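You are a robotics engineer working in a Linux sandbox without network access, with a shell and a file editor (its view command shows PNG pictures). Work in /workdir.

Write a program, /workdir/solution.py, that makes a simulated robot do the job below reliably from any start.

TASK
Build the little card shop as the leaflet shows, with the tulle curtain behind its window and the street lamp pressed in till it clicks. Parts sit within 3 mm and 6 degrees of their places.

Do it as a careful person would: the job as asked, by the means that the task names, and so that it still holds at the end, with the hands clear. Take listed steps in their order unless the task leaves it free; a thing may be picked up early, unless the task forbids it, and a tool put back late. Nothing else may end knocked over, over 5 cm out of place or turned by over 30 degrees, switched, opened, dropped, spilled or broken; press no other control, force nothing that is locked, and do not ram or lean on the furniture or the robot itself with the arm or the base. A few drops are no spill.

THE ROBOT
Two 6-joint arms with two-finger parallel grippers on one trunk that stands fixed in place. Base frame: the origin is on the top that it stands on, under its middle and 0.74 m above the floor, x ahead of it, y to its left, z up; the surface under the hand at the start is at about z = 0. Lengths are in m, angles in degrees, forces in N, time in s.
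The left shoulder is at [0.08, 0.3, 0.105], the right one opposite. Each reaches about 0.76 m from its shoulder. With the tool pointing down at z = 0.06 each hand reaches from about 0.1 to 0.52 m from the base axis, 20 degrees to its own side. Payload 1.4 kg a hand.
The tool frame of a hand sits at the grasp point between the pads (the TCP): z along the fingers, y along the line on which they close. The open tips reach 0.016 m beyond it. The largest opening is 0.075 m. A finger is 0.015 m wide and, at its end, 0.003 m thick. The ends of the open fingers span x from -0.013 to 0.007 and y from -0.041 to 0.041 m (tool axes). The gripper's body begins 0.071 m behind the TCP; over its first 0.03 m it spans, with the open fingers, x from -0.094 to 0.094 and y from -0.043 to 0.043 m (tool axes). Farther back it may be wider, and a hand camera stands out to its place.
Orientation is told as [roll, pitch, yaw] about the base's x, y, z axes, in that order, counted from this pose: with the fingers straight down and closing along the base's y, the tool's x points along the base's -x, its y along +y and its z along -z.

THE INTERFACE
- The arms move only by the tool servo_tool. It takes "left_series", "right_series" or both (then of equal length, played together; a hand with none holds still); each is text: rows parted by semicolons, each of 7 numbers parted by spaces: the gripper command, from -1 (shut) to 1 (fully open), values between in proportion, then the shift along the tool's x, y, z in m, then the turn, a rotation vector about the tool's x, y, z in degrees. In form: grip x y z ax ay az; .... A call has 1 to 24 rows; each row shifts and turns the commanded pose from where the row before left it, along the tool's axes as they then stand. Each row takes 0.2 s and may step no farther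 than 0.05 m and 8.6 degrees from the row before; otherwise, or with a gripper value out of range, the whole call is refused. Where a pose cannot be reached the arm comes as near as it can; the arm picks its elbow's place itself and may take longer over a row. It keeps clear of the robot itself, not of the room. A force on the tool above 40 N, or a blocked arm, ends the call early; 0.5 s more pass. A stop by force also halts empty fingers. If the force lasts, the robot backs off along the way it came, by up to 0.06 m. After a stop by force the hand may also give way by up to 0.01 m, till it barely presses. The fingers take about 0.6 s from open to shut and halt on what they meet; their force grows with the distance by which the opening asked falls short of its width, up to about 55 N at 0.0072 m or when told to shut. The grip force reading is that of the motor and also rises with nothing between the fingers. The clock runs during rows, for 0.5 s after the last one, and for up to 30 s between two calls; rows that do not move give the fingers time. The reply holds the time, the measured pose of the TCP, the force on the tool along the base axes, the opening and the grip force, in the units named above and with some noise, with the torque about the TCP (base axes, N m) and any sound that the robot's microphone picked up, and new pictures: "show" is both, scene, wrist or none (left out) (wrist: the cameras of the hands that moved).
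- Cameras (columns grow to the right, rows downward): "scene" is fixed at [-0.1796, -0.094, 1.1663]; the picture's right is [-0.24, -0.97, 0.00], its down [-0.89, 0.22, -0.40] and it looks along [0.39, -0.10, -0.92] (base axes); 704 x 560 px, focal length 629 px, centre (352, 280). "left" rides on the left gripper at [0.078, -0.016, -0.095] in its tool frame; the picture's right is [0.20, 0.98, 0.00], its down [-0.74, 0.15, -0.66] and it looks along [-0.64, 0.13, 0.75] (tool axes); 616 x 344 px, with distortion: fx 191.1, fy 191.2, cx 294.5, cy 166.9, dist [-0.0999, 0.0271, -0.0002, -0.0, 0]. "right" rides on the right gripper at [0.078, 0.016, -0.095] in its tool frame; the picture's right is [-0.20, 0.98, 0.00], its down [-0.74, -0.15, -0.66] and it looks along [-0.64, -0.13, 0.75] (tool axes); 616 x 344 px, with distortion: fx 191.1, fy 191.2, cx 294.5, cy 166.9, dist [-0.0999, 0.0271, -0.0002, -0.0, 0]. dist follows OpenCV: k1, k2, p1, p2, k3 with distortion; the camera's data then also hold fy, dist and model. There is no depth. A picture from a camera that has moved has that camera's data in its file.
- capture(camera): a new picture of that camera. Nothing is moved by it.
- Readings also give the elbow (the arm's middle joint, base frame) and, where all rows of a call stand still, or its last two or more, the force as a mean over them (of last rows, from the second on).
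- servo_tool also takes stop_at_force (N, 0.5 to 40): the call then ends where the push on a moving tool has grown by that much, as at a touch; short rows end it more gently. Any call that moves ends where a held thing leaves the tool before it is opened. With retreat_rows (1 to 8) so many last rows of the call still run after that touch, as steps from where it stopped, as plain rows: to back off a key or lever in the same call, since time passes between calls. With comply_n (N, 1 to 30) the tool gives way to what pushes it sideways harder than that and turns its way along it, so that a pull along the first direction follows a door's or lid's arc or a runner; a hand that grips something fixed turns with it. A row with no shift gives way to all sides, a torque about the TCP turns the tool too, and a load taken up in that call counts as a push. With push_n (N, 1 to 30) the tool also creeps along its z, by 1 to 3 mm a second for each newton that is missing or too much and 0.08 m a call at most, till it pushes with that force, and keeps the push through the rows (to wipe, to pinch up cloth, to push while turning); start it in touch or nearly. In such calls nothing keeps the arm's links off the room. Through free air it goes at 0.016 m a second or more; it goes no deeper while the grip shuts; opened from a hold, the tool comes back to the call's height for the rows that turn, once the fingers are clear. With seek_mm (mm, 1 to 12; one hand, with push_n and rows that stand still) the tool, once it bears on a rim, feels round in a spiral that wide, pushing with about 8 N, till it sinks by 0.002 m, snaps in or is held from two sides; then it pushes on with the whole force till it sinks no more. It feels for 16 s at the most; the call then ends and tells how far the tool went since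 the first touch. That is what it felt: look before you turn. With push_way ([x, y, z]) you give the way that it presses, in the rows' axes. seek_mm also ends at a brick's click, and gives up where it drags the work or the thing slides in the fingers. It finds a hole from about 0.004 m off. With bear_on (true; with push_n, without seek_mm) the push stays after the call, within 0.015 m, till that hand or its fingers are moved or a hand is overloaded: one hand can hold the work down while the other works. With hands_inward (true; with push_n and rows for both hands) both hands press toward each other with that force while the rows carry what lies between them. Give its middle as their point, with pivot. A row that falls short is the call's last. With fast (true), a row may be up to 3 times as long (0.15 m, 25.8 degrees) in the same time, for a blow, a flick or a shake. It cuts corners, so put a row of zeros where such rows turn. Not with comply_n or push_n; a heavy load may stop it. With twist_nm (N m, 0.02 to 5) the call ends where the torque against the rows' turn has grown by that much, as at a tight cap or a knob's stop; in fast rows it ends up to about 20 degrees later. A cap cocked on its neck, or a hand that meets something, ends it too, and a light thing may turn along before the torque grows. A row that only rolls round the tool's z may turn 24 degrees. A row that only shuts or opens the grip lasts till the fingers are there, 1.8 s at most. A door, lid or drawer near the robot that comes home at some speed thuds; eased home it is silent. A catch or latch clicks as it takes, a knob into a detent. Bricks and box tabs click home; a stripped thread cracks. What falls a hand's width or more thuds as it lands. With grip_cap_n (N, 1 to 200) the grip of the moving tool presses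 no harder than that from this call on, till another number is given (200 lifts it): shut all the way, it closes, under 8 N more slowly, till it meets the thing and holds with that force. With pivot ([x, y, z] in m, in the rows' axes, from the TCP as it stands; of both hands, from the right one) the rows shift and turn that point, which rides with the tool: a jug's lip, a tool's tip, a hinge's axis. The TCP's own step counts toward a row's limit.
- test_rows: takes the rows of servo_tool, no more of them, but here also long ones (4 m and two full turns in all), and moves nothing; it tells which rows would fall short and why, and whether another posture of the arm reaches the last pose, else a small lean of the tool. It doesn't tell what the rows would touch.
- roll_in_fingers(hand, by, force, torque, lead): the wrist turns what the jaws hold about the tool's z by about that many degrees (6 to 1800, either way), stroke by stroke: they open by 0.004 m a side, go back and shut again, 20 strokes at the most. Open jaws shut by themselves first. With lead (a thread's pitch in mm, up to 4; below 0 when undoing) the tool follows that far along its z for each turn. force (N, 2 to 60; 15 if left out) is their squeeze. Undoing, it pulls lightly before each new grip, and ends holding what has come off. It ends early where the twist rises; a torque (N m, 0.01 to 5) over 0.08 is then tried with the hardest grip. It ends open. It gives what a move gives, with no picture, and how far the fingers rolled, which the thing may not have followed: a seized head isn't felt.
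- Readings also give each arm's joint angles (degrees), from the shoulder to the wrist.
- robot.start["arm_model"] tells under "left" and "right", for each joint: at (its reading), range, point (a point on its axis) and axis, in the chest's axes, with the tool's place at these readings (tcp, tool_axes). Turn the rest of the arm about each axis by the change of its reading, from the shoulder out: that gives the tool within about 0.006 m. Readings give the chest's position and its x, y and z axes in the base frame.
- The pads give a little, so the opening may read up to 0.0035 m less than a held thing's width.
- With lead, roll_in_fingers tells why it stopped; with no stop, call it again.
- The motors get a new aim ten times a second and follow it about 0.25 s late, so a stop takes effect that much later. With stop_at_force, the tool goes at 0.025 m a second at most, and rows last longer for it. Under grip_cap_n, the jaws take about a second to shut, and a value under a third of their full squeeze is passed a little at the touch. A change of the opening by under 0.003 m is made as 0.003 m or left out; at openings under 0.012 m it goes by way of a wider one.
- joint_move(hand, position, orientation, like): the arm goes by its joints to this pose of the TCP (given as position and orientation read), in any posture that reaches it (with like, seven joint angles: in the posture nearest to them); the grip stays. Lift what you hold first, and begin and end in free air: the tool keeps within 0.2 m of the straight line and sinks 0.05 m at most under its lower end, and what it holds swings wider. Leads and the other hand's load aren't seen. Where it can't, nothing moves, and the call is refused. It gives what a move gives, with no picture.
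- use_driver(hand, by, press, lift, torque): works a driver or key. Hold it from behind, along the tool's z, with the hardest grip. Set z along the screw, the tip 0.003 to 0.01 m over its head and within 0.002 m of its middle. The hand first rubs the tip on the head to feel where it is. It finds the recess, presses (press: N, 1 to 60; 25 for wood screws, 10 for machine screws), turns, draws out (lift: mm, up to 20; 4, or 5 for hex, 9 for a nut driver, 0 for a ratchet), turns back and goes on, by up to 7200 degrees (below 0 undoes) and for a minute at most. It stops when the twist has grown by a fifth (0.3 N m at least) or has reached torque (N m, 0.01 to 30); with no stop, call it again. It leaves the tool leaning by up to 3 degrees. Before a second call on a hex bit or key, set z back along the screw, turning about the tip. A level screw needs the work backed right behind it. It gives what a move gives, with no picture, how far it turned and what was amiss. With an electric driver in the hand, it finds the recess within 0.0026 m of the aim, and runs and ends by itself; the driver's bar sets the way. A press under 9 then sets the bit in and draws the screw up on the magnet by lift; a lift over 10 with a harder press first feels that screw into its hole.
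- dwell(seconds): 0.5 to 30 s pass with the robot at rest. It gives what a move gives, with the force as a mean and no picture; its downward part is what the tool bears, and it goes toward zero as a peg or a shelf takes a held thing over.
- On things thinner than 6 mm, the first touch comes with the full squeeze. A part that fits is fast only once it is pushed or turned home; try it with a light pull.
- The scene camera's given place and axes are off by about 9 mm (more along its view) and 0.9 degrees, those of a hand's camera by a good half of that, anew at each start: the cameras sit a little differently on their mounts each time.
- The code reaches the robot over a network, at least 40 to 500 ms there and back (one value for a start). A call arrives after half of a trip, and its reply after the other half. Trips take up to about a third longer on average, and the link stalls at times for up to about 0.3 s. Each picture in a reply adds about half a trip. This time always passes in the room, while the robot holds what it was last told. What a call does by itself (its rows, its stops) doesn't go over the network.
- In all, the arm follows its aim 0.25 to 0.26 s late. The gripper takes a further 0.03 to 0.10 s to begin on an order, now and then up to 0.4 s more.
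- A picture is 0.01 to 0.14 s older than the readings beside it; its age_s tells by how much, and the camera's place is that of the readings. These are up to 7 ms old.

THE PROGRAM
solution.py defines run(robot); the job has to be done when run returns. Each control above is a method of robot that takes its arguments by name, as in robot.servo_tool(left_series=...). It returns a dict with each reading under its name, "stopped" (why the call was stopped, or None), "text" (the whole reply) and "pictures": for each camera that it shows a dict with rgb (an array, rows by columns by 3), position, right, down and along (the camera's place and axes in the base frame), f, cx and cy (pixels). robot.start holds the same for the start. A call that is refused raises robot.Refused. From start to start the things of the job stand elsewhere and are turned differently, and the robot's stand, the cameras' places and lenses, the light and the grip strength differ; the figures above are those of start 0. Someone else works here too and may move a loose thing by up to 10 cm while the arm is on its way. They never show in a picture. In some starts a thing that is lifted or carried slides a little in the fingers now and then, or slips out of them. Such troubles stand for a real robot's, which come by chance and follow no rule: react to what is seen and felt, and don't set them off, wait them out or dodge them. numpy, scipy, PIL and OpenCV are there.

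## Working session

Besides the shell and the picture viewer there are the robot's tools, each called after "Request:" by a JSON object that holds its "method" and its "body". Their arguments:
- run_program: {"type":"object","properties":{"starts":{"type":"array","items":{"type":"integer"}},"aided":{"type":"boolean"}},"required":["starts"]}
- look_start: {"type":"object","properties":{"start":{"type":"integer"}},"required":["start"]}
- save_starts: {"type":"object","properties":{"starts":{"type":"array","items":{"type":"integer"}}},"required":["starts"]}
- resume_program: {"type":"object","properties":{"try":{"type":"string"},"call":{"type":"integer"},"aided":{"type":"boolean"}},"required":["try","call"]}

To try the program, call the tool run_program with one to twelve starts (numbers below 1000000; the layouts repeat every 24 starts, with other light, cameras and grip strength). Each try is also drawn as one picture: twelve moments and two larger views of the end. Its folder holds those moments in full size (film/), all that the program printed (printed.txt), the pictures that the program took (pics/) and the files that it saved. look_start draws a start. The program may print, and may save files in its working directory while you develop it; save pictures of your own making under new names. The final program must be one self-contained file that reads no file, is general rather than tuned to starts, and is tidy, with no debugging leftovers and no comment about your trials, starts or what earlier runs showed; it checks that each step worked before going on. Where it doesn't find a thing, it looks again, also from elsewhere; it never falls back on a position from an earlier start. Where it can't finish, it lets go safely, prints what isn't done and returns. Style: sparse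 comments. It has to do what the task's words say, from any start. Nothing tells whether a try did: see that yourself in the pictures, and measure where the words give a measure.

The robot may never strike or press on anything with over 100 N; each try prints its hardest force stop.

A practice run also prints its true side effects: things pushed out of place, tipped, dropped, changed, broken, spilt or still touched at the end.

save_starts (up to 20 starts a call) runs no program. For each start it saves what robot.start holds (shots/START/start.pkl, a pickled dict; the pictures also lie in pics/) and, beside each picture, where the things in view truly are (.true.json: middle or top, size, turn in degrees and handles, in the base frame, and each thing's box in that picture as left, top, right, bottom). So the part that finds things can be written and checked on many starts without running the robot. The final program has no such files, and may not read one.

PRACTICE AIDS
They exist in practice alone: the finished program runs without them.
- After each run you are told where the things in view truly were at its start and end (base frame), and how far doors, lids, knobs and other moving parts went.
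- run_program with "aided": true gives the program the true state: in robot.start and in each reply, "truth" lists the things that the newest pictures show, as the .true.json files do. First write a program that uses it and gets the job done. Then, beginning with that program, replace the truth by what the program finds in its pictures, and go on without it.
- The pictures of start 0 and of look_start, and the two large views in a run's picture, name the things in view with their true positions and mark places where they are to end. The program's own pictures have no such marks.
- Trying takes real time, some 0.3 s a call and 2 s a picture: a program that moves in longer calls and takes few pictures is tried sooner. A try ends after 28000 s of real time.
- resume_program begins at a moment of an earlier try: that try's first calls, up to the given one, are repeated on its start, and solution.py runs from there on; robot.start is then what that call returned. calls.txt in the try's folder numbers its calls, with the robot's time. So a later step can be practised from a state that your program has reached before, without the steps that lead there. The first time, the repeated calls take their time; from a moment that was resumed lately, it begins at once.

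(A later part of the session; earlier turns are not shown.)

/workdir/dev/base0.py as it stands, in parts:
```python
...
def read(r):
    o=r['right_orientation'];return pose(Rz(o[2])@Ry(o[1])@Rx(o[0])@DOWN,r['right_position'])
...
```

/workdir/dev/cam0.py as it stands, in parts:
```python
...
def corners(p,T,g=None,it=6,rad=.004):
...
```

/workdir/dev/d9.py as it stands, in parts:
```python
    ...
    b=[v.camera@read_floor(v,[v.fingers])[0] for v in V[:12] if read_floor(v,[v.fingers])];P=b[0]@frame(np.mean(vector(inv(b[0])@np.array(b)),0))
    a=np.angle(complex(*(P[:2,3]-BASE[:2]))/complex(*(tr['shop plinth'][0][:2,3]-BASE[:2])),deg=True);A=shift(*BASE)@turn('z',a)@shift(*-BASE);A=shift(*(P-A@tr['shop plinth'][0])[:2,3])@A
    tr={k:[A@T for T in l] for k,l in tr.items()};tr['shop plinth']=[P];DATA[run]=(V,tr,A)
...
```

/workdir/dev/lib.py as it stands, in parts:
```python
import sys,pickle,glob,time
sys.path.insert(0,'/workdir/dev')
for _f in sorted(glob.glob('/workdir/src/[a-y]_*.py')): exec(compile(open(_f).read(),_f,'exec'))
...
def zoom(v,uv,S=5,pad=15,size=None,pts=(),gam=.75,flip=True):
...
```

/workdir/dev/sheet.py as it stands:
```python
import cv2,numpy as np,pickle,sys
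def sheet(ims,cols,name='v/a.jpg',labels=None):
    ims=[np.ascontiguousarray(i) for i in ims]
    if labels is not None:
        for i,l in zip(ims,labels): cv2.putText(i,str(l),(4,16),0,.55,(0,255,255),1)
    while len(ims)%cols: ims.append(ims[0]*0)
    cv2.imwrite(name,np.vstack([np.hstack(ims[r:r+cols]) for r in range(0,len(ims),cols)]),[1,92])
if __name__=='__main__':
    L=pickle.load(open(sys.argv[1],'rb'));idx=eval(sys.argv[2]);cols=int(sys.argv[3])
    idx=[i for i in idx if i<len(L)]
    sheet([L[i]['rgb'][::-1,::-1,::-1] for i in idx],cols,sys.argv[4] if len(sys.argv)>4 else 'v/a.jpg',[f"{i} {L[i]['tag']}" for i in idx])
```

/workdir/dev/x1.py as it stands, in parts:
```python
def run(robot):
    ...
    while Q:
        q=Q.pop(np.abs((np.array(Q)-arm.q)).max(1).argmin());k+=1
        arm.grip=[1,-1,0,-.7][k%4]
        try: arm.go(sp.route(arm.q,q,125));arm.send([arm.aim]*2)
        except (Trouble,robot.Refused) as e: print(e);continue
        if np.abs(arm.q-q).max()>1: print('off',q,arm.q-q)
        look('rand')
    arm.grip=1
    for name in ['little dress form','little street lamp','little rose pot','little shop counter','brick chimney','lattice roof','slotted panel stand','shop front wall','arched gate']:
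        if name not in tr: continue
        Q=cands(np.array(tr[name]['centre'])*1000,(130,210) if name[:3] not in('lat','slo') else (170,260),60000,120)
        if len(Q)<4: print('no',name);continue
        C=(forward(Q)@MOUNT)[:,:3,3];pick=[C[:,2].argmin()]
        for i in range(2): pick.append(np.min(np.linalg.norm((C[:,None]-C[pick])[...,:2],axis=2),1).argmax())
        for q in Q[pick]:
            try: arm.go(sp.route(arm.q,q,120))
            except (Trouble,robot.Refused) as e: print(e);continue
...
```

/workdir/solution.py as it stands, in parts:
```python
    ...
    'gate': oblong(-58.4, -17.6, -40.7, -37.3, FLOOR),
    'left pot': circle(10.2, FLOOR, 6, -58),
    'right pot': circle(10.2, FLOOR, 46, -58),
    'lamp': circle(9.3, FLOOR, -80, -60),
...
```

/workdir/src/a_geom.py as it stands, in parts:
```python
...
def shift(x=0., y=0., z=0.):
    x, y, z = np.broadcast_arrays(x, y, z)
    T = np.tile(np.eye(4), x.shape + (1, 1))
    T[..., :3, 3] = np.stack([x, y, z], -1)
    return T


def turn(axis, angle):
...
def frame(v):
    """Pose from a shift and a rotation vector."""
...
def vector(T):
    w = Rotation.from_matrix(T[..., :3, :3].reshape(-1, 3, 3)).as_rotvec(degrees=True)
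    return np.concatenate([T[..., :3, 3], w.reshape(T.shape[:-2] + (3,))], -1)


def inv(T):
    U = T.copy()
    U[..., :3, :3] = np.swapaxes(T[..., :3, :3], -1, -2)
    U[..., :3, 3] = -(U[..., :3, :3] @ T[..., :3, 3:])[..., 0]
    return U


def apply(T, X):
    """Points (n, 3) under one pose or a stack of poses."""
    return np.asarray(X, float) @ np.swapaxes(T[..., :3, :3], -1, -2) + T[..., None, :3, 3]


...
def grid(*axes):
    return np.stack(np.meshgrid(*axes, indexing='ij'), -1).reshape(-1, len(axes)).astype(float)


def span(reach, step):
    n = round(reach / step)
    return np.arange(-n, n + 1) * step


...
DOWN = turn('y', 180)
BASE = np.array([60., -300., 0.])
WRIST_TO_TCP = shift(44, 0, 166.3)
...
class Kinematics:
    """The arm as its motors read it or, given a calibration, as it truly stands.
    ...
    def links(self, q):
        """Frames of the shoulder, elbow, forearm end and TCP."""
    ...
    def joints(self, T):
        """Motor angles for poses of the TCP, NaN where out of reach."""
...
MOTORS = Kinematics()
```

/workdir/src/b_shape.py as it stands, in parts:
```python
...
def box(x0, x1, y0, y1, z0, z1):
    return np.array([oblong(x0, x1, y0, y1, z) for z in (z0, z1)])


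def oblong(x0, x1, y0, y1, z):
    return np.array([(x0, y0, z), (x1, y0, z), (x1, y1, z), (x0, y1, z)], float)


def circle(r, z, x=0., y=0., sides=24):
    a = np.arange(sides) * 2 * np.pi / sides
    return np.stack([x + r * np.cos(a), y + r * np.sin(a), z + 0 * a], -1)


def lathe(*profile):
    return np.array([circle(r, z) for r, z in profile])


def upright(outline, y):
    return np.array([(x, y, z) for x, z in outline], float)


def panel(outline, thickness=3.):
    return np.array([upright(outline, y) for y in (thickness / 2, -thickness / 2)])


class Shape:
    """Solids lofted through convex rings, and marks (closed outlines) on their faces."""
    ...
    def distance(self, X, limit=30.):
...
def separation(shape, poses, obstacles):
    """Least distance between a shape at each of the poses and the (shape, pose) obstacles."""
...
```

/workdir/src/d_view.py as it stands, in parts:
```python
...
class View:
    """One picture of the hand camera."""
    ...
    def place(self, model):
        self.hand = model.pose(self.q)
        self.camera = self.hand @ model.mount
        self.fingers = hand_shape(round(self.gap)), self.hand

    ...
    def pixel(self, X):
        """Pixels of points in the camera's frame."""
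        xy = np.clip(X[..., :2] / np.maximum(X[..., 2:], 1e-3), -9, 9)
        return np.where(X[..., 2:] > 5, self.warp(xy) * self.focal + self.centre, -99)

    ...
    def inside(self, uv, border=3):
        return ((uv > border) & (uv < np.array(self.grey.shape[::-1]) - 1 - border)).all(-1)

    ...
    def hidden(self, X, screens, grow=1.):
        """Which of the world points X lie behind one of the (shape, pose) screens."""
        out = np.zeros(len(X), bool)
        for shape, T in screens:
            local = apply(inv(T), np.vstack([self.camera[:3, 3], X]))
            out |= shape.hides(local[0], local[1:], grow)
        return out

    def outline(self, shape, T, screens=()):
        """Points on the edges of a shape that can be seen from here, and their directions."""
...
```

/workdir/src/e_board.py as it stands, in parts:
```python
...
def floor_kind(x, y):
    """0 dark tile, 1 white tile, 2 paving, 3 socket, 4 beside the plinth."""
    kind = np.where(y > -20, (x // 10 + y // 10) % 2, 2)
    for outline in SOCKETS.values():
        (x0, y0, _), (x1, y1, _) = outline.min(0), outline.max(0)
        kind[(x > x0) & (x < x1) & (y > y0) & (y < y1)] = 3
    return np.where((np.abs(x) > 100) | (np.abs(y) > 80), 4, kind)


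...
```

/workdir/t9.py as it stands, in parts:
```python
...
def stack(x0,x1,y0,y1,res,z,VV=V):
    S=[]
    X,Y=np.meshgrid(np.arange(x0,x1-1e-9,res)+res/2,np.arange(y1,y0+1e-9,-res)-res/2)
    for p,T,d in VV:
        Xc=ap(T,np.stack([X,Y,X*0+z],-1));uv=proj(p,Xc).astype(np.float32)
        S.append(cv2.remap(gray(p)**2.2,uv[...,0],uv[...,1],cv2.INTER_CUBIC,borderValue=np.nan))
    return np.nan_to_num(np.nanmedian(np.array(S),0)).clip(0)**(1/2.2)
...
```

```bash
cd /workdir && cp -r src /tmp/src_ctx2 && cat > src/c_parts.py <<'E'


# ---------------------------------------------------------------- the kit

FLOOR, POST_TOP, RAIL_TOP, RACK_FLOOR, RIDGE = 16., 101., 18., 6., 46.
UP = (0, 0, 1)
POSTS = list(itertools.product((-72, 72), (-22, 62)))
SOCKETS = [oblong(-53.5, -14.5, 23.5, 44.5, FLOOR), oblong(-7.5, 59.5, -10, -6, FLOOR),
           oblong(-58.5, -17.5, -41, -37, FLOOR), circle(11.5, FLOOR, 26, 14),
           circle(10.5, FLOOR, 6, -58), circle(10.5, FLOOR, 46, -58), circle(9.5, FLOOR, -80, -60)]


def rectangle(x0, x1, z0, z1):
    return [(x0, z0), (x1, z0), (x1, z1), (x0, z1)]


def arch(radius, centre, x=0.):
    a = np.linspace(0, np.pi, 13)
    return [(x - radius, 0), (x + radius, 0), *zip(x + radius * np.cos(a), centre + radius * np.sin(a))]


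def card(width, height, *openings):
    return Shape([panel(rectangle(-width / 2, width / 2, 0, height))],
                 [(upright(m, side * 1.5), (0, side, 0)) for m in openings for side in (1, -1)], step=2)


PLINTH = Shape([box(-100, 100, -80, 80, 0, FLOOR)]
               + [box(x - 7, x + 7, y - 7, y + 7, FLOOR, POST_TOP) for x, y in POSTS],
               [(outline, UP) for outline in SOCKETS], step=3)
RACK = Shape([box(-88, 88, -130, 130, 0, RACK_FLOOR)]
             + [box(-80, 80, y - 8, y + 8, RACK_FLOOR, RAIL_TOP) for y in span(112, 56)], step=4)
REAR_WALL, SIDE_WALL, SIGN = card(137, 84), card(77, 84), card(56, 36)
FRONT_WALL = card(137, 84, arch(16, 45, -38), rectangle(-4, 56, 14, 68))
CURTAIN = card(66, 78, rectangle(-28, 28, 14, 69))
GATE = Shape([panel(arch(20, 48))])
COUNTER = Shape([box(-19, 19, -10, 10, 0, 34)])
CHIMNEY = Shape([box(-9, 9, -9, 9, 0, 34)])
DRESS_FORM = Shape([lathe((11, 0), (11, 7), (2.5, 10), (2.5, 19.5), (13, 19.5), (11.3, 30), (7.2, 42),
                          (9.7, 54), (9.5, 60.6), (2.5, 64), (2.5, 70))])
LAMP = Shape([lathe((9, 0), (9, 12), (3.8, 17), (3.8, 55), (6.2, 55), (7.6, 68), (8.6, 68), (.3, 76))])
POT = Shape([lathe((10, 0), (10, 21), (11.5, 21), (11.5, 24), (8, 24), (8, 29), (3, 32))])
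ROOF = Shape([np.array([oblong(-85, 85, -55, 55, 0), oblong(-85, 85, -55, 55, 6),
                        oblong(-56, 56, -18, 18, 30)]), box(-52, 52, -15, 15, 30, RIDGE)],
             [(oblong(-44.5, 12.5, -2, 2, RIDGE), UP), (oblong(25.5, 44.5, -9.5, 9.5, RIDGE), UP)], step=2)

# What the hand keeps out of: the leaflets, the scene camera's pole and the arm's own foot.
ROOM = Shape([np.array([oblong(480, 700, -1000, 500, 0), oblong(640, 700, -1000, 500, 280)]),
              box(-60, 55, -55, 55, 0, 500)], step=20)
ARM_FOOT = Shape([lathe((50, 0), (50, 150)) + BASE, box(-40, 40, -102, 102, 0, 8) + BASE], step=8)
CAMERA = Shape([box(-10, 100, -5, 38, -140, -85)], step=8)


@functools.cache
def hand_shape(gap):
    """The fingers at an opening and the gripper's body, in the tool's frame."""
    sections = [(-60, -90, 23), (-48, -68, 23), (-25, -41, 12.5), (-11, -26, 7.5), (15, -7, 3)]
    fingers = [np.array([oblong(back, 6, *sorted([side * gap / 2, side * (gap / 2 + thick)]), z)
                         for z, back, thick in sections]) for side in (1, -1)]
    return Shape(fingers + [box(-96, 10, -45, 45, -92, -58), box(-80, -10, -35, 35, -200, -92)], step=3)


class Thing:
    """Something that rests on the table, on another thing or in the hand."""

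    def __init__(self, name, shape):
        self.name, self.shape = name, shape
        self.base = self.local = None

    @property
    def pose(self):
        return self.local if self.base is None else self.base.pose @ self.local

    def put(self, pose, base=None):
        self.base, self.local = base, pose if base is None else inv(base.pose) @ pose


class Part(Thing):
    """A piece of the kit.

    seat: its pose on its host; depth: how far it goes in; hold: the height at which it is
    gripped; turns: in how many ways it fits; slot: where the rack keeps it.
    """

    def __init__(self, name, shape, host, mouth, depth, hold, turns, yaw=0, slot=None, force=200):
        super().__init__(name, shape)
        self.host, self.depth, self.hold, self.turns = host, depth, hold, turns
        self.seat = shift(*mouth) @ shift(z=-depth) @ turn('z', yaw)
        self.slot = slot and shift(*slot, RACK_FLOOR)
        self.force, self.round = force, turns > 4

    @property
    def goal(self):
        return self.host.pose @ self.seat


def kit(plinth):
    """The parts in the leaflet's order."""
    roof = Part('roof', ROOF, plinth, (0, 20, POST_TOP), 4, 47, 1)
    return [
        Part('counter', COUNTER, plinth, (-34, 34, FLOOR), 8, 32, 1),
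        Part('dress form', DRESS_FORM, plinth, (26, 14, FLOOR), 8, 57, 24),
        Part('curtain', CURTAIN, plinth, (26, -8, FLOOR), 8, 74, 2, slot=(40, -112)),
        Part('rear wall', REAR_WALL, plinth, (0, 62, POST_TOP), 85, 78, 2, slot=(0, 112)),
        Part('left wall', SIDE_WALL, plinth, (-72, 20, POST_TOP), 85, 78, 2, 90, slot=(-40, 0)),
        Part('right wall', SIDE_WALL, plinth, (72, 20, POST_TOP), 85, 78, 2, 90, slot=(40, -56)),
        Part('gate', GATE, plinth, (-38, -39, FLOOR), 8, 60, 2, slot=(-50, -112)),
        Part('front wall', FRONT_WALL, plinth, (0, -22, POST_TOP), 85, 79, 1, slot=(0, 56)),
        Part('left pot', POT, plinth, (6, -58, FLOOR), 8, 28, 24),
        Part('right pot', POT, plinth, (46, -58, FLOOR), 8, 28, 24),
        Part('lamp', LAMP, plinth, (-80, -60, FLOOR), 10, 64, 24),
        roof,
        Part('chimney', CHIMNEY, roof, (35, 0, RIDGE), 8, 32, 4),
        Part('sign', SIGN, roof, (-16, 0, RIDGE), 8, 32, 2, slot=(-45, -56)),
    ]
E
sed -i 's/for outline in SOCKETS.values():/for outline in SOCKETS:/' src/e_board.py
cat > src/g_arm.py <<'E'


# ---------------------------------------------------------------- motion

LAG = np.array([.2, .45, .42, .27, .4, .33])


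class Trouble(Exception):
    """A step did not go as it should."""


class Arm:
    """The right arm; q is what its motors read and aim what they were last told."""

    def __init__(self, robot):
        self.robot, self.model = robot, Kinematics(USUAL)
        self.note(robot.start)
        self.aim, self.opening = self.q, self.gap
        self.way, self.in_step = np.zeros(6), False

    def note(self, reply):
        roll, pitch, yaw = reply['right_orientation']
        self.q = MOTORS.joints(shift(*np.asarray(reply['right_position']) * 1000) @ turn('z', yaw)
                               @ turn('y', pitch) @ turn('x', roll) @ DOWN)
        self.gap, self.reply = max(reply['right_finger_gap'] * 1000, 0), reply

    @property
    def pose(self):
        return self.model.pose(self.q)

    def send(self, path, **options):
        """Plays joint angles as rows, with more rows between those that lie far apart."""
        aims = [self.aim]
        for q in np.reshape(path, (-1, 6)):
            step = vector(inv(MOTORS.pose(aims[-1])) @ MOTORS.pose(q))
            size = max(np.linalg.norm(step[:3]) / 32, np.linalg.norm(step[3:]) / 7,
                       np.abs(q - aims[-1]).max() / 8)
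            aims.extend(np.linspace(aims[-1], q, int(size) + 2)[1:])
        poses = MOTORS.pose(aims)
        rows = ['%.4f %.6f %.6f %.6f %.4f %.4f %.4f' % (min(self.opening / 37.5 - 1, 1), *v[:3] / 1000, *v[3:])
                for v in vector(inv(poses[:-1]) @ poses[1:])]
        for i in range(0, len(rows), 24):
            self.note(self.robot.servo_tool(right_series=';'.join(rows[i:i + 24]), **options))
            if self.reply['stopped']:
                self.aim, self.in_step = self.q, False
                raise Trouble(self.reply['stopped'])
        self.aim = aims[-1]

    def go(self, path, **options):
        """Follows a path and leads each joint by its friction's lag."""
        path = np.reshape(path, (-1, 6))
        way = np.clip(np.diff(np.vstack([self.q, path]), axis=0) / .3, -1, 1)
        self.send(path + LAG * way, **options)
        self.way = way[-1]

    def set_aim(self):
        """Ties the servo's aim to a known pose; for free air only."""
        self.aim, T = self.q, MOTORS.pose(self.q)
        angles = Rotation.from_matrix((T @ DOWN)[:3, :3]).as_euler('xyz', degrees=True)
        self.note(self.robot.joint_move(hand='right', position=(T[:3, 3] / 1000).tolist(),
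                                        orientation=angles.tolist(),
                                        like=self.reply['right_joint angles']))
        self.in_step = True

    def fingers(self, opening, force=200):
        self.opening = opening
        self.send(self.aim, grip_cap_n=force)

    def look(self):
        return View(self.robot.capture(camera='right')['pictures']['right'], self.gap, self.model)


def pitched(T, point, angle):
    """The pose T leant outward from the arm's base, about a point."""
    wrist = (T @ inv(WRIST_TO_TCP))[:3, 3] - BASE
    hinge = shift(*point) @ turn('z', math.degrees(math.atan2(wrist[1], wrist[0])))
    return hinge @ turn('y', -np.asarray(angle)) @ inv(hinge) @ T


def straight(a, b, step=8.):
    """Poses from a (left out) to b."""
    v = vector(inv(a) @ b)
    n = int(max(np.linalg.norm(v[:3]) / step, np.linalg.norm(v[3:]) / step * 2)) + 1
    return a @ frame(np.linspace(0, 1, n + 1)[1:, None] * v)


class Space:
    """Knows what stands in the way of the hand and its load."""

    def __init__(self, model, obstacles, gap, load=None):
        self.model, self.obstacles = model, obstacles + [(ROOM, np.eye(4))]
        self.bodies = [(hand_shape(round(gap)), np.eye(4)), (CAMERA, np.eye(4))] + ([load] if load else [])
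        self.corners = np.vstack([apply(T, shape.corners) for shape, T in self.bodies])

    def height(self, hands):
        return apply(hands, self.corners)[..., 2].min(-1)

    def clearance(self, q):
        shoulder, elbow, forearm, hands = self.model.links(np.reshape(q, (-1, 6)))
        out = [separation(shape, hands @ T, self.obstacles + [(ARM_FOOT, np.eye(4))])
               for shape, T in self.bodies]
        bones = np.concatenate([apply(shoulder, grid([0], [0], range(100, 265, 40))),
                                apply(elbow, grid(range(0, 245, 40), [0], [50])),
                                forearm[:, None, :3, 3]], 1)
        out += [shape.distance(apply(inv(T), bones), 65).min(1) - 35 for shape, T in self.obstacles]
        return np.min(out, 0)

    def column(self, T, ceiling):
        """Joint angles that lift the hand from T till all of it is over the ceiling, or None."""
        path = [self.model.joints(T)]
        foot = self.corners[apply(T, self.corners)[:, 2].argmin()]
        while self.height(T) < ceiling:
            T = shift(z=min(15, ceiling + 1 - self.height(T))) @ T
            options = pitched(T, apply(T, [foot])[0], np.arange(0, 12, .5))
            ok = self.model.room(self.model.joints(options)) > 1.5
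            if not ok.any() or len(path) > 20:
                return None
            T = options[ok.argmax()]
            path.append(self.model.joints(T))
        return np.array(path)

    def route(self, a, b, ceiling):
        """Joint angles from a to b, with the forearm raised so as to pass over everything."""
        path = np.linspace(a, b, int(np.abs(b - a).max() / 6) + 2)
        need = min(self.clearance([a, b]).min(), 25) - 1
        floor = min(self.height(self.model.pose([a, b])).min(), ceiling) - 1
        bow = np.sin(np.linspace(0, np.pi, len(path)))[:, None] ** .6
        for elbow, shoulder in sorted(grid(range(0, 41, 4), range(0, 31, 10)).tolist(), key=sum):
            q = path - bow.round(6) * [0, shoulder, elbow - shoulder * .7, 0, 0, 0]
            if (self.model.room(q[1:]).min() > 0 and self.height(self.model.pose(q)).min() > floor
                    and self.clearance(q).min() > need):
                return q[1:]
        raise Trouble('no free way for the arm')
E
cat > src/h_plan.py <<'E'


# ---------------------------------------------------------------- choosing a grasp

TILTS = span(40, 5)


def grasps(part):
    """Poses of the TCP in a part's frame, by side and by style, and the cost of each style."""
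    sides = np.arange(0, 360, 15 if part.round else 90 if part.shape.high[0] < 20 and part.slot is None else 180)
    reach = max(part.shape.high[0] - 18, 0) * .7 if part.shape.high[0] > 20 else 0
    tilt, along = grid(TILTS, np.unique(span(1, .5) * reach)).T
    styles = shift(along, 0, part.hold) @ turn('y', tilt) @ DOWN
    return sides, turn('z', sides)[:, None] @ styles, (tilt / 25) ** 2 + (along / 30) ** 2


def width(part, grasp):
    return 2 * apply(inv(grasp), part.shape.corners[part.shape.corners[:, 2] > part.hold - 18]
                     if part.shape is not ROOF else ROOF.corners[-4:])[:, 1].max()


def site_cost(space, hands, rise, margin):
    """How awkward it is to have the hand at these poses and to raise it straight from them."""
    model, shape, hands = space.model, hands.shape[:-2], hands.reshape(-1, 4, 4)
    q = model.joints(np.stack([hands, shift(z=rise) @ hands]))
    room = np.minimum(model.room(q), np.nan_to_num(q[..., 2]) - 24).min(0)
    clear = np.full(len(hands), -1.)
    clear[room > 1.5] = np.minimum(space.clearance(q[0, room > 1.5]), space.height(hands[room > 1.5]))
    cost = 3 * np.exp(-np.maximum(room, 0) / 3) + 8 * np.exp(-np.maximum(clear, 0) / margin)
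    return np.where(clear > margin / 2, cost, np.inf).reshape(shape)
E
cat > /tmp/p1.py <<'E'
import sys;sys.path.insert(0,'/workdir/dev')
from lib import *
import json
NAMES={'counter':'little shop counter','dress form':'little dress form','lamp':'little street lamp','roof':'lattice roof','chimney':'brick chimney','left pot':'little rose pot','right pot':'little rose pot'}
def layout(s):
    t=json.load(open(f'/workdir/shots/{s}/pics/000_scene.true.json'));t=t if isinstance(t,list) else t.get('things',t)
    d={}
    for x in t: d.setdefault(x['name'],[]).append(shift(x['centre'][0]*1000,x['centre'][1]*1000,0)@turn('z',x['yaw']))
    plinth=Thing('plinth',PLINTH);plinth.put(d['shop plinth'][0]);rack=Thing('rack',RACK);rack.put(d['shop front wall'][0]@shift(0,-56));P=kit(plinth)
    for p in P:
        if p.slot is not None: p.put(rack.pose@p.slot,rack)
        elif d.get(NAMES[p.name]): p.put(d[NAMES[p.name]].pop())
    return plinth,rack,P
if __name__=='__main__':
  m=Kinematics(USUAL)
  for s in range(24):
    t0=time.time();plinth,rack,P=layout(s);out=[]
    for p in P:
        if p.local is None: out.append(p.name[:5]+':-');p.put(p.goal,p.host);continue
        obs=[(t.shape,t.pose) for t in [plinth,rack]+P if t is not p and t.local is not None]
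        sides,G,sc=grasps(p);w=[width(p,g) for g in G[:,len(sc)//2]]
        pick=np.zeros(G.shape[:2]);place=pick.copy()
        for ww in np.unique(np.round(w)):
            k=np.round(w)==ww
            pick[k]=site_cost(Space(m,obs,ww+16),p.pose@G[k],20,4);place[k]=site_cost(Space(m,obs,ww+9),p.goal@G[k],p.depth+5,2.5)
        d=(sides[None]-sides[:,None])%360;pen=np.where(d%(360/p.turns)==0,(d!=0)*(2 if p.turns==2 and 'ft w' not in p.name and 'ght w' not in p.name else 0),np.inf)
        tot=pick[:,None]+place[None]+pen[...,None]+sc;i,j,k=np.unravel_index(tot.argmin(),tot.shape)
        tilt=vector(G[0,k]@DOWN)[4]
        out.append(f"{p.name.replace('left ','l').replace('right ','r')[:4]}:{tot.min():.1f}"+(f"/{tilt:.0f}"+('F' if pen[i,j]==2 else '') if np.isfinite(tot.min()) else f"({pick.min():.0f},{place.min():.0f})"))
        p.put(p.goal,p.host)
    print(s,' '.join(out),'%.0fs'%(time.time()-t0),flush=True)
E
python /tmp/p1.py
```

```text
0 coun:2.8/-35 dres:0.3/5 curt:3.5/-20 rear:1.4/-20 lwal:0.6/-15 rwal:0.5/-15 gate:1.2/10 fron:2.2/-25 lpot:1.4/-0 rpot:1.4/-0 lamp:0.1/-5 roof:2.0/-35 chim:0.9/-10 sign:4.5/-10 2s
1 coun:0.5/-5 dres:0.1/-0 curt:3.8/5 rear:0.9/-10 lwal:inf(0,inf) rwal:inf(0,inf) gate:2.1/-5F fron:2.5/-10 lpot:1.4/-0 rpot:1.4/-0 lamp:0.5/15 roof:0.2/-5 chim:2.3/-30 sign:5.6/-10F 2s
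2 coun:3.1/-35 dress:- curt:3.5/-20 rear:inf(0,inf) lwal:0.5/-15 rwal:0.5/-15 gate:2.2/-5F fron:inf(0,inf) lpot:2.6/15 rpot:2.2/10 lamp:0.1/5 roof:1.1/-15 chim:0.9/-10 sign:inf(2,inf) 2s
3 coun:inf(0,0) dres:0.1/-0 curt:3.7/-20 rear:0.9/15 lwal:0.7/-15 rwal:0.6/-15 gate:2.5/-30 fron:1.6/-20 lpot:1.9/5 rpot:2.3/5 lamp:0.5/-15 roof:5.6/-40 chim:1.0/-10 sign:4.0/-10 2s
4 coun:4.3/-35 dres:0.1/-0 curt:3.5/-20 rear:0.4/-15 lwal:inf(0,inf) rwal:inf(0,inf) gate:2.5/-30 fron:1.4/-15 lpot:1.4/-0 rpot:1.4/-0 lamp:0.1/-0 roof:0.2/-10 chim:0.9/-10 sign:3.7/-10 2s
5 coun:2.9/-35 dres:0.0/-0 curt:3.5/-20 rear:inf(0,inf) lwal:0.5/-15 rwal:0.5/-15 gate:2.2/-5F fron:inf(0,inf) lpot:2.6/15 rpot:2.2/10 lamp:0.1/-0 roof:0.6/-5 chim:3.2/-10 sign:inf(2,inf) 2s
6 coun:inf(0,0) dres:0.0/-0 curt:3.5/-20 rear:inf(0,inf) lwal:0.5/-15 rwal:0.5/-15 gate:2.2/-5F fron:inf(0,inf) lpot:2.7/15 rpot:2.2/10 lamp:0.1/-0 roof:1.7/-15 chim:0.8/-10 sign:inf(2,inf) 2s
7 coun:0.5/-5 dres:0.0/-0 curt:3.5/-10 rear:2.4/10 lwal:0.5/-15 rwal:0.6/-15 gate:2.1/-5F fron:3.5/-15 lpot:1.8/5 rpot:1.9/5 lamp:0.4/10 roof:0.7/-20 chim:0.9/-10 sign:5.0/10 2s
8 coun:0.5/-5 dres:0.1/-0 curt:3.9/5 rear:0.9/-10 lwal:2.0/-20 rwal:inf(0,inf) gate:2.1/-5F fron:2.5/-15 lpot:1.4/-0 rpot:1.4/-0 lamp:0.0/-0 roof:0.4/-15 chim:1.1/-15 sign:5.7/-10F 2s
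9 coun:inf(0,1) dres:0.0/-0 curt:3.5/-20 rear:1.4/-20 lwal:0.8/-15 rwal:1.9/-10 gate:1.2/10 fron:1.9/-20 lpot:1.4/-0 rpot:1.4/-0 lamp:0.2/5 roof:0.5/-15 chim:1.5/-15 sign:4.4/-15 2s
10 coun:4.7/-40 dres:0.0/-0 curt:3.5/-20 rear:inf(0,inf) lwal:0.5/-15 rwal:0.5/-15 gate:2.1/-5F fron:inf(0,5) lpot:2.6/15 rpot:2.7/10 lamp:0.3/5 roof:0.6/-5 chim:1.2/-15 sign:inf(2,inf) 2s
11 coun:3.6/-35 dres:0.0/-0 curt:3.5/-20 rear:2.3/-20 lwal:0.6/-15 rwal:0.6/-15 gate:2.4/5F fron:3.7/-20 lpot:2.8/15 rpot:4.1/30 lamp:0.1/-0 roof:2.3/20 chim:1.0/-10 sign:5.2/-15 2s
12 coun:2.8/-35 dres:0.0/-0 curt:3.5/-20 rear:1.2/-20 lwal:0.6/-15 rwal:0.5/-15 gate:2.6/-30 fron:2.2/-25 lpot:1.4/-0 rpot:1.4/-0 lamp:0.1/-5 roof:0.7/-20 chim:3.0/-10 sign:4.5/-15 2s
13 coun:inf(1,0) dres:0.0/-0 curt:3.9/5 rear:0.5/-15 lwal:2.2/-25 rwal:1.7/-20 gate:2.6/-30 fron:1.5/-15 lpot:1.4/-0 rpot:1.4/-0 lamp:0.0/-0 roof:0.2/-10 chim:1.1/-10 sign:3.7/-10 2s
14 coun:inf(0,0) dres:0.0/-0 curt:3.4/-20 rear:inf(0,inf) lwal:0.5/-15 rwal:0.5/-15 gate:2.1/-5F fron:inf(0,inf) lpot:1.4/-0 rpot:1.4/-0 lamp:0.0/-0 roof:0.9/-0 chimn:- sign:inf(2,inf) 1s
15 coun:inf(1,0) dres:0.1/-0 curt:3.9/5 rear:0.7/-10 lwal:2.1/-20 rwal:2.0/-20 gate:2.1/-5F fron:2.5/-15 lpot:1.4/-0 rpot:1.4/-0 lamp:0.1/5 roof:0.2/-10 chim:1.0/-10 sign:5.8/-10F 2s
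16 coun:inf(0,0) dres:0.0/-0 curt:5.3/-15F rear:2.5/-15F lwal:1.9/-20 rwal:3.9/-35 gate:2.1/-5F fron:inf(0,1) lpot:1.4/-0 rpot:1.4/-0 lamp:0.2/5 roof:0.2/-5 chim:1.0/-10 sign:5.7/-10F 1s
17 coun:1.8/-5 dres:0.0/-0 curt:3.7/-15 rear:1.9/10 lwal:0.5/-15 rwal:0.6/-15 gate:2.1/-5F fron:2.7/-15 lpot:1.7/-0 rpot:1.6/-0 lamp:0.4/10 roof:0.7/-20 chim:1.0/-10 sign:4.4/10 2s
18 coun:inf(0,0) dres:0.1/-0 curt:3.5/-20 rear:inf(0,inf) lwal:0.5/-15 rwal:0.5/-15 gate:2.2/-5F fron:inf(0,inf) lpot:3.2/10 rpot:2.2/10 lamp:0.1/-0 roof:0.5/-5 chim:0.8/-10 sign:inf(2,inf) 2s
19 coun:0.5/-5 dres:0.1/-0 curt:3.8/5 rear:3.1/-15 lwal:0.5/-15 rwal:0.5/-15 gate:2.1/-5F fron:5.8/-15 lpot:1.8/5 rpot:1.9/5 lamp:0.5/10 roof:1.0/15 chim:0.9/-10 sign:6.3/20 2s
20 coun:1.5/-5 dres:0.0/-0 curt:3.8/5 rear:6.0/-25F lwal:0.9/-15 rwal:0.7/-15 gate:2.1/-5F fron:inf(0,4) lpot:1.4/-0 rpot:1.4/-0 lamp:0.0/-0 roof:0.8/-10 chim:1.2/-10 sign:inf(2,inf) 1s
21 coun:inf(1,0) dres:0.0/-0 curt:5.3/-15F rear:2.6/-15F lwal:0.8/-15 rwal:1.4/-20 gate:2.1/-5F fron:inf(0,1) lpot:1.4/-0 rpot:1.4/-0 lamp:0.1/-0 roof:0.2/-10 chim:1.1/-10 sign:5.8/-10F 1s
22 coun:inf(0,0) dres:0.2/5 curt:3.3/-15 rear:1.2/-20 lwal:0.7/-15 rwal:2.5/-35 gate:0.2/-0 fron:1.7/-15 lpot:4.2/-40 rpot:1.4/-0 lamp:1.6/-25 roof:1.3/-25 chim:1.5/15 sign:4.3/-15 1s
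23 coun:3.3/-35 dres:1.0/-25 curt:4.1/-15 rear:2.4/20 lwal:0.5/-15 rwal:0.5/-15 gate:1.0/-0 fron:2.9/-20 lpot:2.8/15 rpot:3.5/20 lamp:2.3/-35 roof:1.8/-10 chim:0.9/-10 sign:5.0/10 1s
```

```bash
cd /workdir && cat > /tmp/m2.py <<'E'
import sys;sys.path.insert(0,'/workdir/dev')
from d9 import *
ims=[];lab=[];c=[]
for run,(V,tr,A) in DATA.items():
    for T in tr.get('little shop counter',[]):
      for i,v in enumerate(V):
        e=(inv(T)@v.camera)[:3,3]-[0,0,17];d=np.linalg.norm(e);P=apply(T,COUNTER.points)
        vis=(v.inside(v.pixel(apply(inv(v.camera),P)))&~v.hidden(P,[v.fingers])).mean()
        c.append((vis**3*abs(e[1])/d**3,run,i,T,v,e[1]))
c.sort(key=lambda x:-x[0])
for _,run,i,T,v,e in [x for x in c if x[5]>0][:4]+[x for x in c if x[5]<0][:4]:
    ims.append(zoom(v,v.pixel(apply(inv(v.camera)@T,COUNTER.corners)),size=(308,344),pad=5));lab.append(f'{run} {i} {e:.0f}')
a=np.vstack([np.hstack(ims[:4]),np.hstack(ims[4:])])
V=DATA['009_start7'][0];b=[]
for v in (V[41],V[5]):
    S,T=v.fingers;p,al=v.outline(S,T);uv=v.pixel(apply(inv(v.camera)@T,p))
    b.append(zoom(v,np.array([[140,150],[450,340]]),size=(616,400),pad=0,pts=[(uv,(0,255,0))],gam=.45))
cv2.imwrite('v/a.jpg',np.vstack([a,np.hstack(b)]));print(lab)
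E
python /tmp/m2.py
```

```text
009_start7 j1 0.39 [] [ 5.19 -2.56]
009_start2 j1 -2.15 [] [-9.43  2.69]
009_start12 j1 -1.36 [] [ 9.98 -2.77]
009_start9 j1 -1.41 [] [-3.38  3.  ]
['009_start9 48 111', '009_start2 33 190', '009_start2 23 168', '009_start2 34 258', '009_start12 43 -117', '009_start12 28 -198', '009_start9 45 -101', '009_start12 27 -298']
```

View /workdir/v/a.jpg

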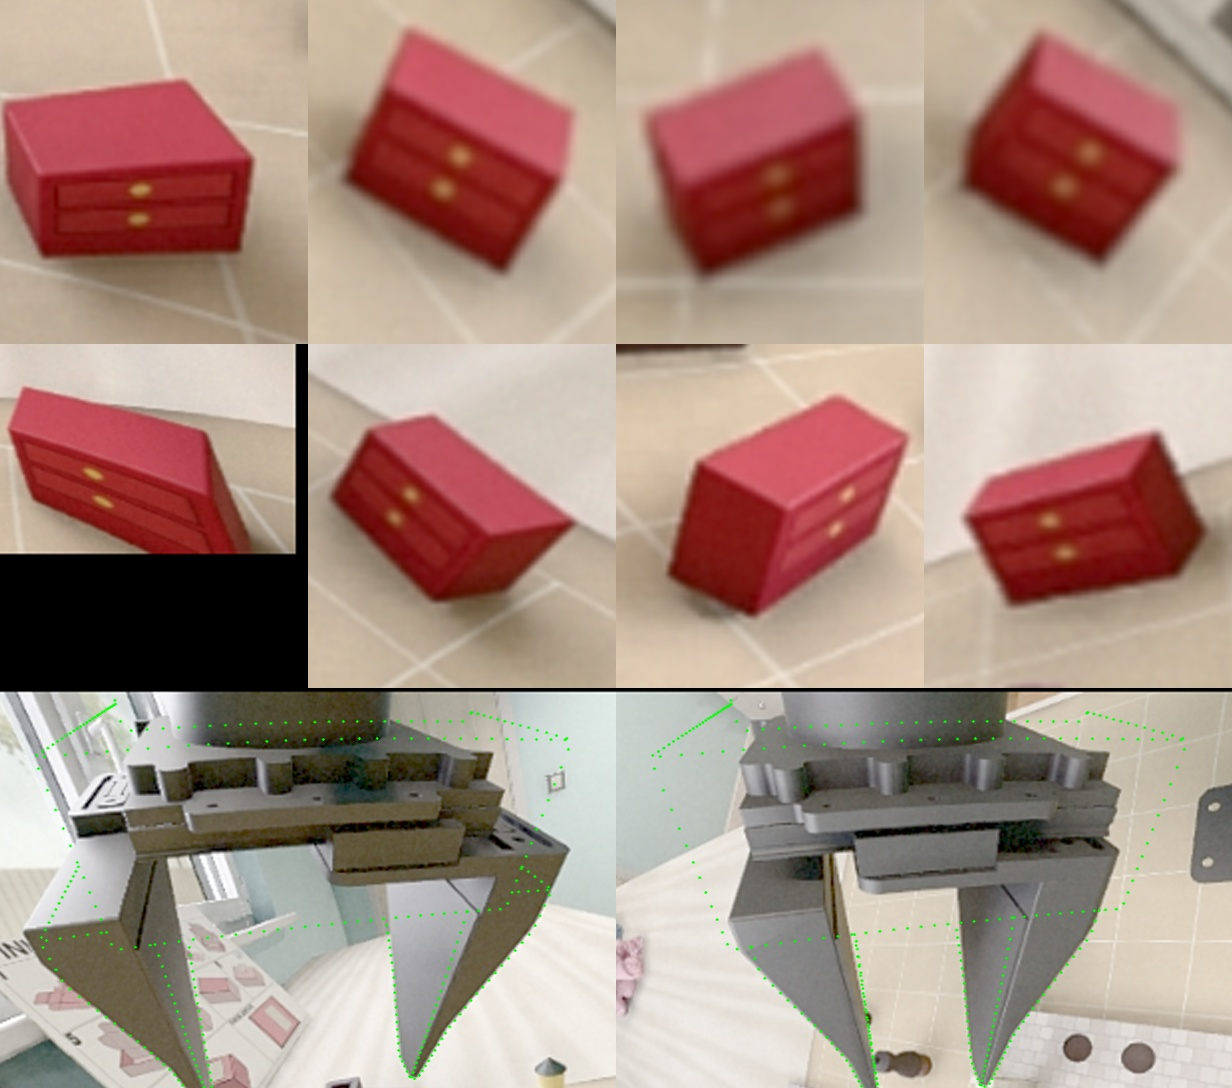

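```bash
cd /workdir && python - <<'E'
import re
s=open('src/c_parts.py').read()
s=s.replace('''    sections = [(-60, -90, 23), (-48, -68, 23), (-25, -41, 12.5), (-11, -26, 7.5), (15, -7, 3)]
    fingers = [np.array([oblong(back, 6, *sorted([side * gap / 2, side * (gap / 2 + thick)]), z)
                         for z, back, thick in sections]) for side in (1, -1)]
    return Shape(fingers + [box(-96, 10, -45, 45, -92, -58), box(-80, -10, -35, 35, -200, -92)], step=3)''',
'''    sections = [(-70, -92, 23), (-60, -84, 23), (-48, -68, 23), (-25, -41, 12.5), (-11, -26, 7.5), (15, -7, 3)]
    fingers = [np.array([oblong(back, 6, *sorted([side * gap / 2, side * (gap / 2 + thick)]), z)
                         for z, back, thick in sections]) for side in (1, -1)]
    return Shape(fingers + [box(-96, 6, -44, 44, -101, -69), box(-80, -10, -35, 35, -200, -101)], step=3)''')
a=s.index('class Part(Thing)')
s=s[:a]+'''class Part(Thing):
    """A piece of the kit.

    mouth: where it enters its host; depth: how far it goes in; turns: in how many ways it fits;
    holds: the (x, z) at which it may be gripped, best first; slot: where the rack keeps it.
    """

    def __init__(self, name, shape, host, mouth, depth, turns, holds, yaw=0, slot=None, force=200):
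        super().__init__(name, shape)
        self.host, self.depth, self.turns, self.holds = host, depth, turns, np.array(holds)
        self.seat = shift(*mouth) @ shift(z=-depth) @ turn('z', yaw)
        self.slot = slot and shift(*slot, RACK_FLOOR)
        self.force, self.round = force, turns > 4

    @property
    def goal(self):
        return self.host.pose @ self.seat


def kit(plinth):
    """The parts in the leaflet's order."""
    roof = Part('roof', ROOF, plinth, (0, 20, POST_TOP), 4, 1, grid([0, 15, -15], [47]))
    side = grid([0, 10, -10], [70, 77])
    return [
        Part('counter', COUNTER, plinth, (-34, 34, FLOOR), 8, 2, grid([0], [31, 36])),
        Part('dress form', DRESS_FORM, plinth, (26, 14, FLOOR), 8, 24, [(0, 54)]),
        Part('curtain', CURTAIN, plinth, (26, -8, FLOOR), 8, 2, grid([0, 12, -12], [76]), slot=(40, -112)),
        Part('rear wall', REAR_WALL, plinth, (0, 62, POST_TOP), 85, 2, grid([0, 20, -20], [66, 76, 56]),
             slot=(0, 112)),
        Part('left wall', SIDE_WALL, plinth, (-72, 20, POST_TOP), 85, 2, side, 90, slot=(-40, 0)),
        Part('right wall', SIDE_WALL, plinth, (72, 20, POST_TOP), 85, 2, side, 90, slot=(40, -56)),
        Part('gate', GATE, plinth, (-38, -39, FLOOR), 8, 2, [(0, 60)], slot=(-50, -112)),
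        Part('front wall', FRONT_WALL, plinth, (0, -22, POST_TOP), 85, 1,
             [(-13, 76), (0, 80), (-13, 68), (-30, 76), (20, 80)], slot=(0, 56)),
        Part('left pot', POT, plinth, (6, -58, FLOOR), 8, 24, [(0, 27)]),
        Part('right pot', POT, plinth, (46, -58, FLOOR), 8, 24, [(0, 27)]),
        Part('lamp', LAMP, plinth, (-80, -60, FLOOR), 10, 24, [(0, 63)]),
        roof,
        Part('chimney', CHIMNEY, roof, (35, 0, RIDGE), 8, 4, grid([0], [28, 33])),
        Part('sign', SIGN, roof, (-16, 0, RIDGE), 8, 2, grid([0, 10, -10], [31, 34]), slot=(-45, -56)),
    ]
'''
open('src/c_parts.py','w').write(s)
s=open('src/g_arm.py').read()
a=s.index('def pitched');b=s.index('def straight')
s=s[:a]+'''def within_reach(model, hands, point, most):
    """Leans poses outward about a point of the tool by as little as the joints allow.

    Gives the joint angles (NaN where no lean will do) and the lean.
    """
    angles = np.arange(0, most + .1, .25)
    wrist = (hands @ inv(WRIST_TO_TCP))[..., :3, 3] - BASE
    hinge = (shift(*np.moveaxis(apply(hands, [point])[..., 0, :], -1, 0))
             @ turn('z', np.degrees(np.arctan2(wrist[..., 1], wrist[..., 0]))))[..., None, :, :]
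    q = model.joints(hinge @ turn('y', -angles) @ inv(hinge) @ hands[..., None, :, :])
    ok = model.room(q) > 1
    first = ok.argmax(-1)
    q = np.take_along_axis(q, first[..., None, None], -2)[..., 0, :]
    return np.where(ok.any(-1)[..., None], q, np.nan), angles[first]


'''+s[b:]
a=s.index('    def column');b=s.index('    def route')
s=s[:a]+'''    def column(self, q, ceiling):
        """Joint angles that lift the hand from q till all of it is over the ceiling."""
        path, T = [q], self.model.pose(q)
        foot = self.corners[apply(T, self.corners)[:, 2].argmin()]
        while self.height(T) < ceiling:
            q, _ = within_reach(self.model, shift(z=min(15, ceiling + 1 - self.height(T))) @ T, foot, 12)
            if np.isnan(q).any() or len(path) > 20:
                raise Trouble('no way up for the hand')
            T = self.model.pose(q)
            path.append(q)
        return np.array(path)

'''+s[b:]
open('src/g_arm.py','w').write(s)
E
cat > src/h_plan.py <<'E'


# ---------------------------------------------------------------- choosing a grasp

def grasps(part):
    """Poses of the TCP in a part's frame by side and style, and the cost of each style."""
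    step = 15 if part.round else 90 if part.shape in (COUNTER, CHIMNEY) else 180
    sides = np.arange(0, 360, step)
    tilt, k = grid(span(40, 5), range(len(part.holds))).T
    x, z = part.holds[k.astype(int)].T
    poses = shift(x, 0, z) @ turn('z', sides)[:, None] @ turn('y', tilt) @ DOWN
    return sides, poses, (tilt / 25) ** 2 + np.linalg.norm(part.holds - part.holds[0], axis=1)[k.astype(int)] / 25


def width(part, grasp):
    corners = part.shape.corners
    return 2 * apply(inv(grasp), corners[corners[:, 2] > grasp[2, 3] - 14])[:, 1].max()


def site_cost(space, site, grasp, rise, margin):
    """How awkward it is to hold a part at a site in these ways and to raise it straight."""
    model, cost = space.model, np.full(len(grasp), np.inf)
    for i in np.flatnonzero(model.room(model.joints(turn('z', 0) @ site @ grasp)) > -8):
        q, lean = within_reach(model, shift(z=[0, rise]) @ site @ grasp[i], inv(grasp[i])[:3, 3], 4)
        if not np.isnan(q).any() and q[:, 2].min() > 26:
            cost[i] = 2 * np.exp(-model.room(q).min() / 3) + lean[1] + 2 * lean[0]
    k = np.isfinite(cost)
    hands = site @ grasp[k]
    clear = np.minimum(space.clearance(model.joints(hands)), space.height(hands))
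    cost[k] += np.where(clear > margin / 2, 6 * np.exp(-np.abs(clear) / margin), np.inf)
    return cost
E
python - <<'E'
s=open('/tmp/p1.py').read()
s=s.replace("pick[k]=site_cost(Space(m,obs,ww+16),p.pose@G[k],20,4);place[k]=site_cost(Space(m,obs,ww+9),p.goal@G[k],p.depth+5,2.5)","pick[k]=site_cost(Space(m,obs,ww+16),p.pose,G[k],20,3);place[k]=site_cost(Space(m,obs,ww+9),p.goal,G[k],p.depth+4,2.5)")
s=s.replace("(d!=0)*(2 if p.turns==2 and 'ft w' not in p.name and 'ght w' not in p.name else 0)","0")
s=s.replace("        pick=np.zeros","        G2=G;pick=np.zeros")
s=s.replace("tilt=vector(G[0,k]@DOWN)[4]","tilt=vector(G[0,k]@DOWN)[4];pen=pen*0 if 0 else pen")
open('/tmp/p1.py','w').write(s)
E
python /tmp/p1.py
```

```text
Traceback (most recent call last):
  File "/tmp/p1.py", line 25, in <module>
    pick[k]=site_cost(Space(m,obs,ww+16),p.pose,G[k],20,3);place[k]=site_cost(Space(m,obs,ww+9),p.goal,G[k],p.depth+4,2.5)
            ~~~~~~~~~^^^^^^^^^^^^^^^^^^^^^^^^^^^^^^^^^^^^^
  File "/workdir/src/h_plan.py", line 24, in site_cost
    q, lean = within_reach(model, shift(z=[0, rise]) @ site @ grasp[i], inv(grasp[i])[:3, 3], 4)
                                                              ~~~~~^^^
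IndexError: index 26 is out of bounds for axis 0 with size 2
```

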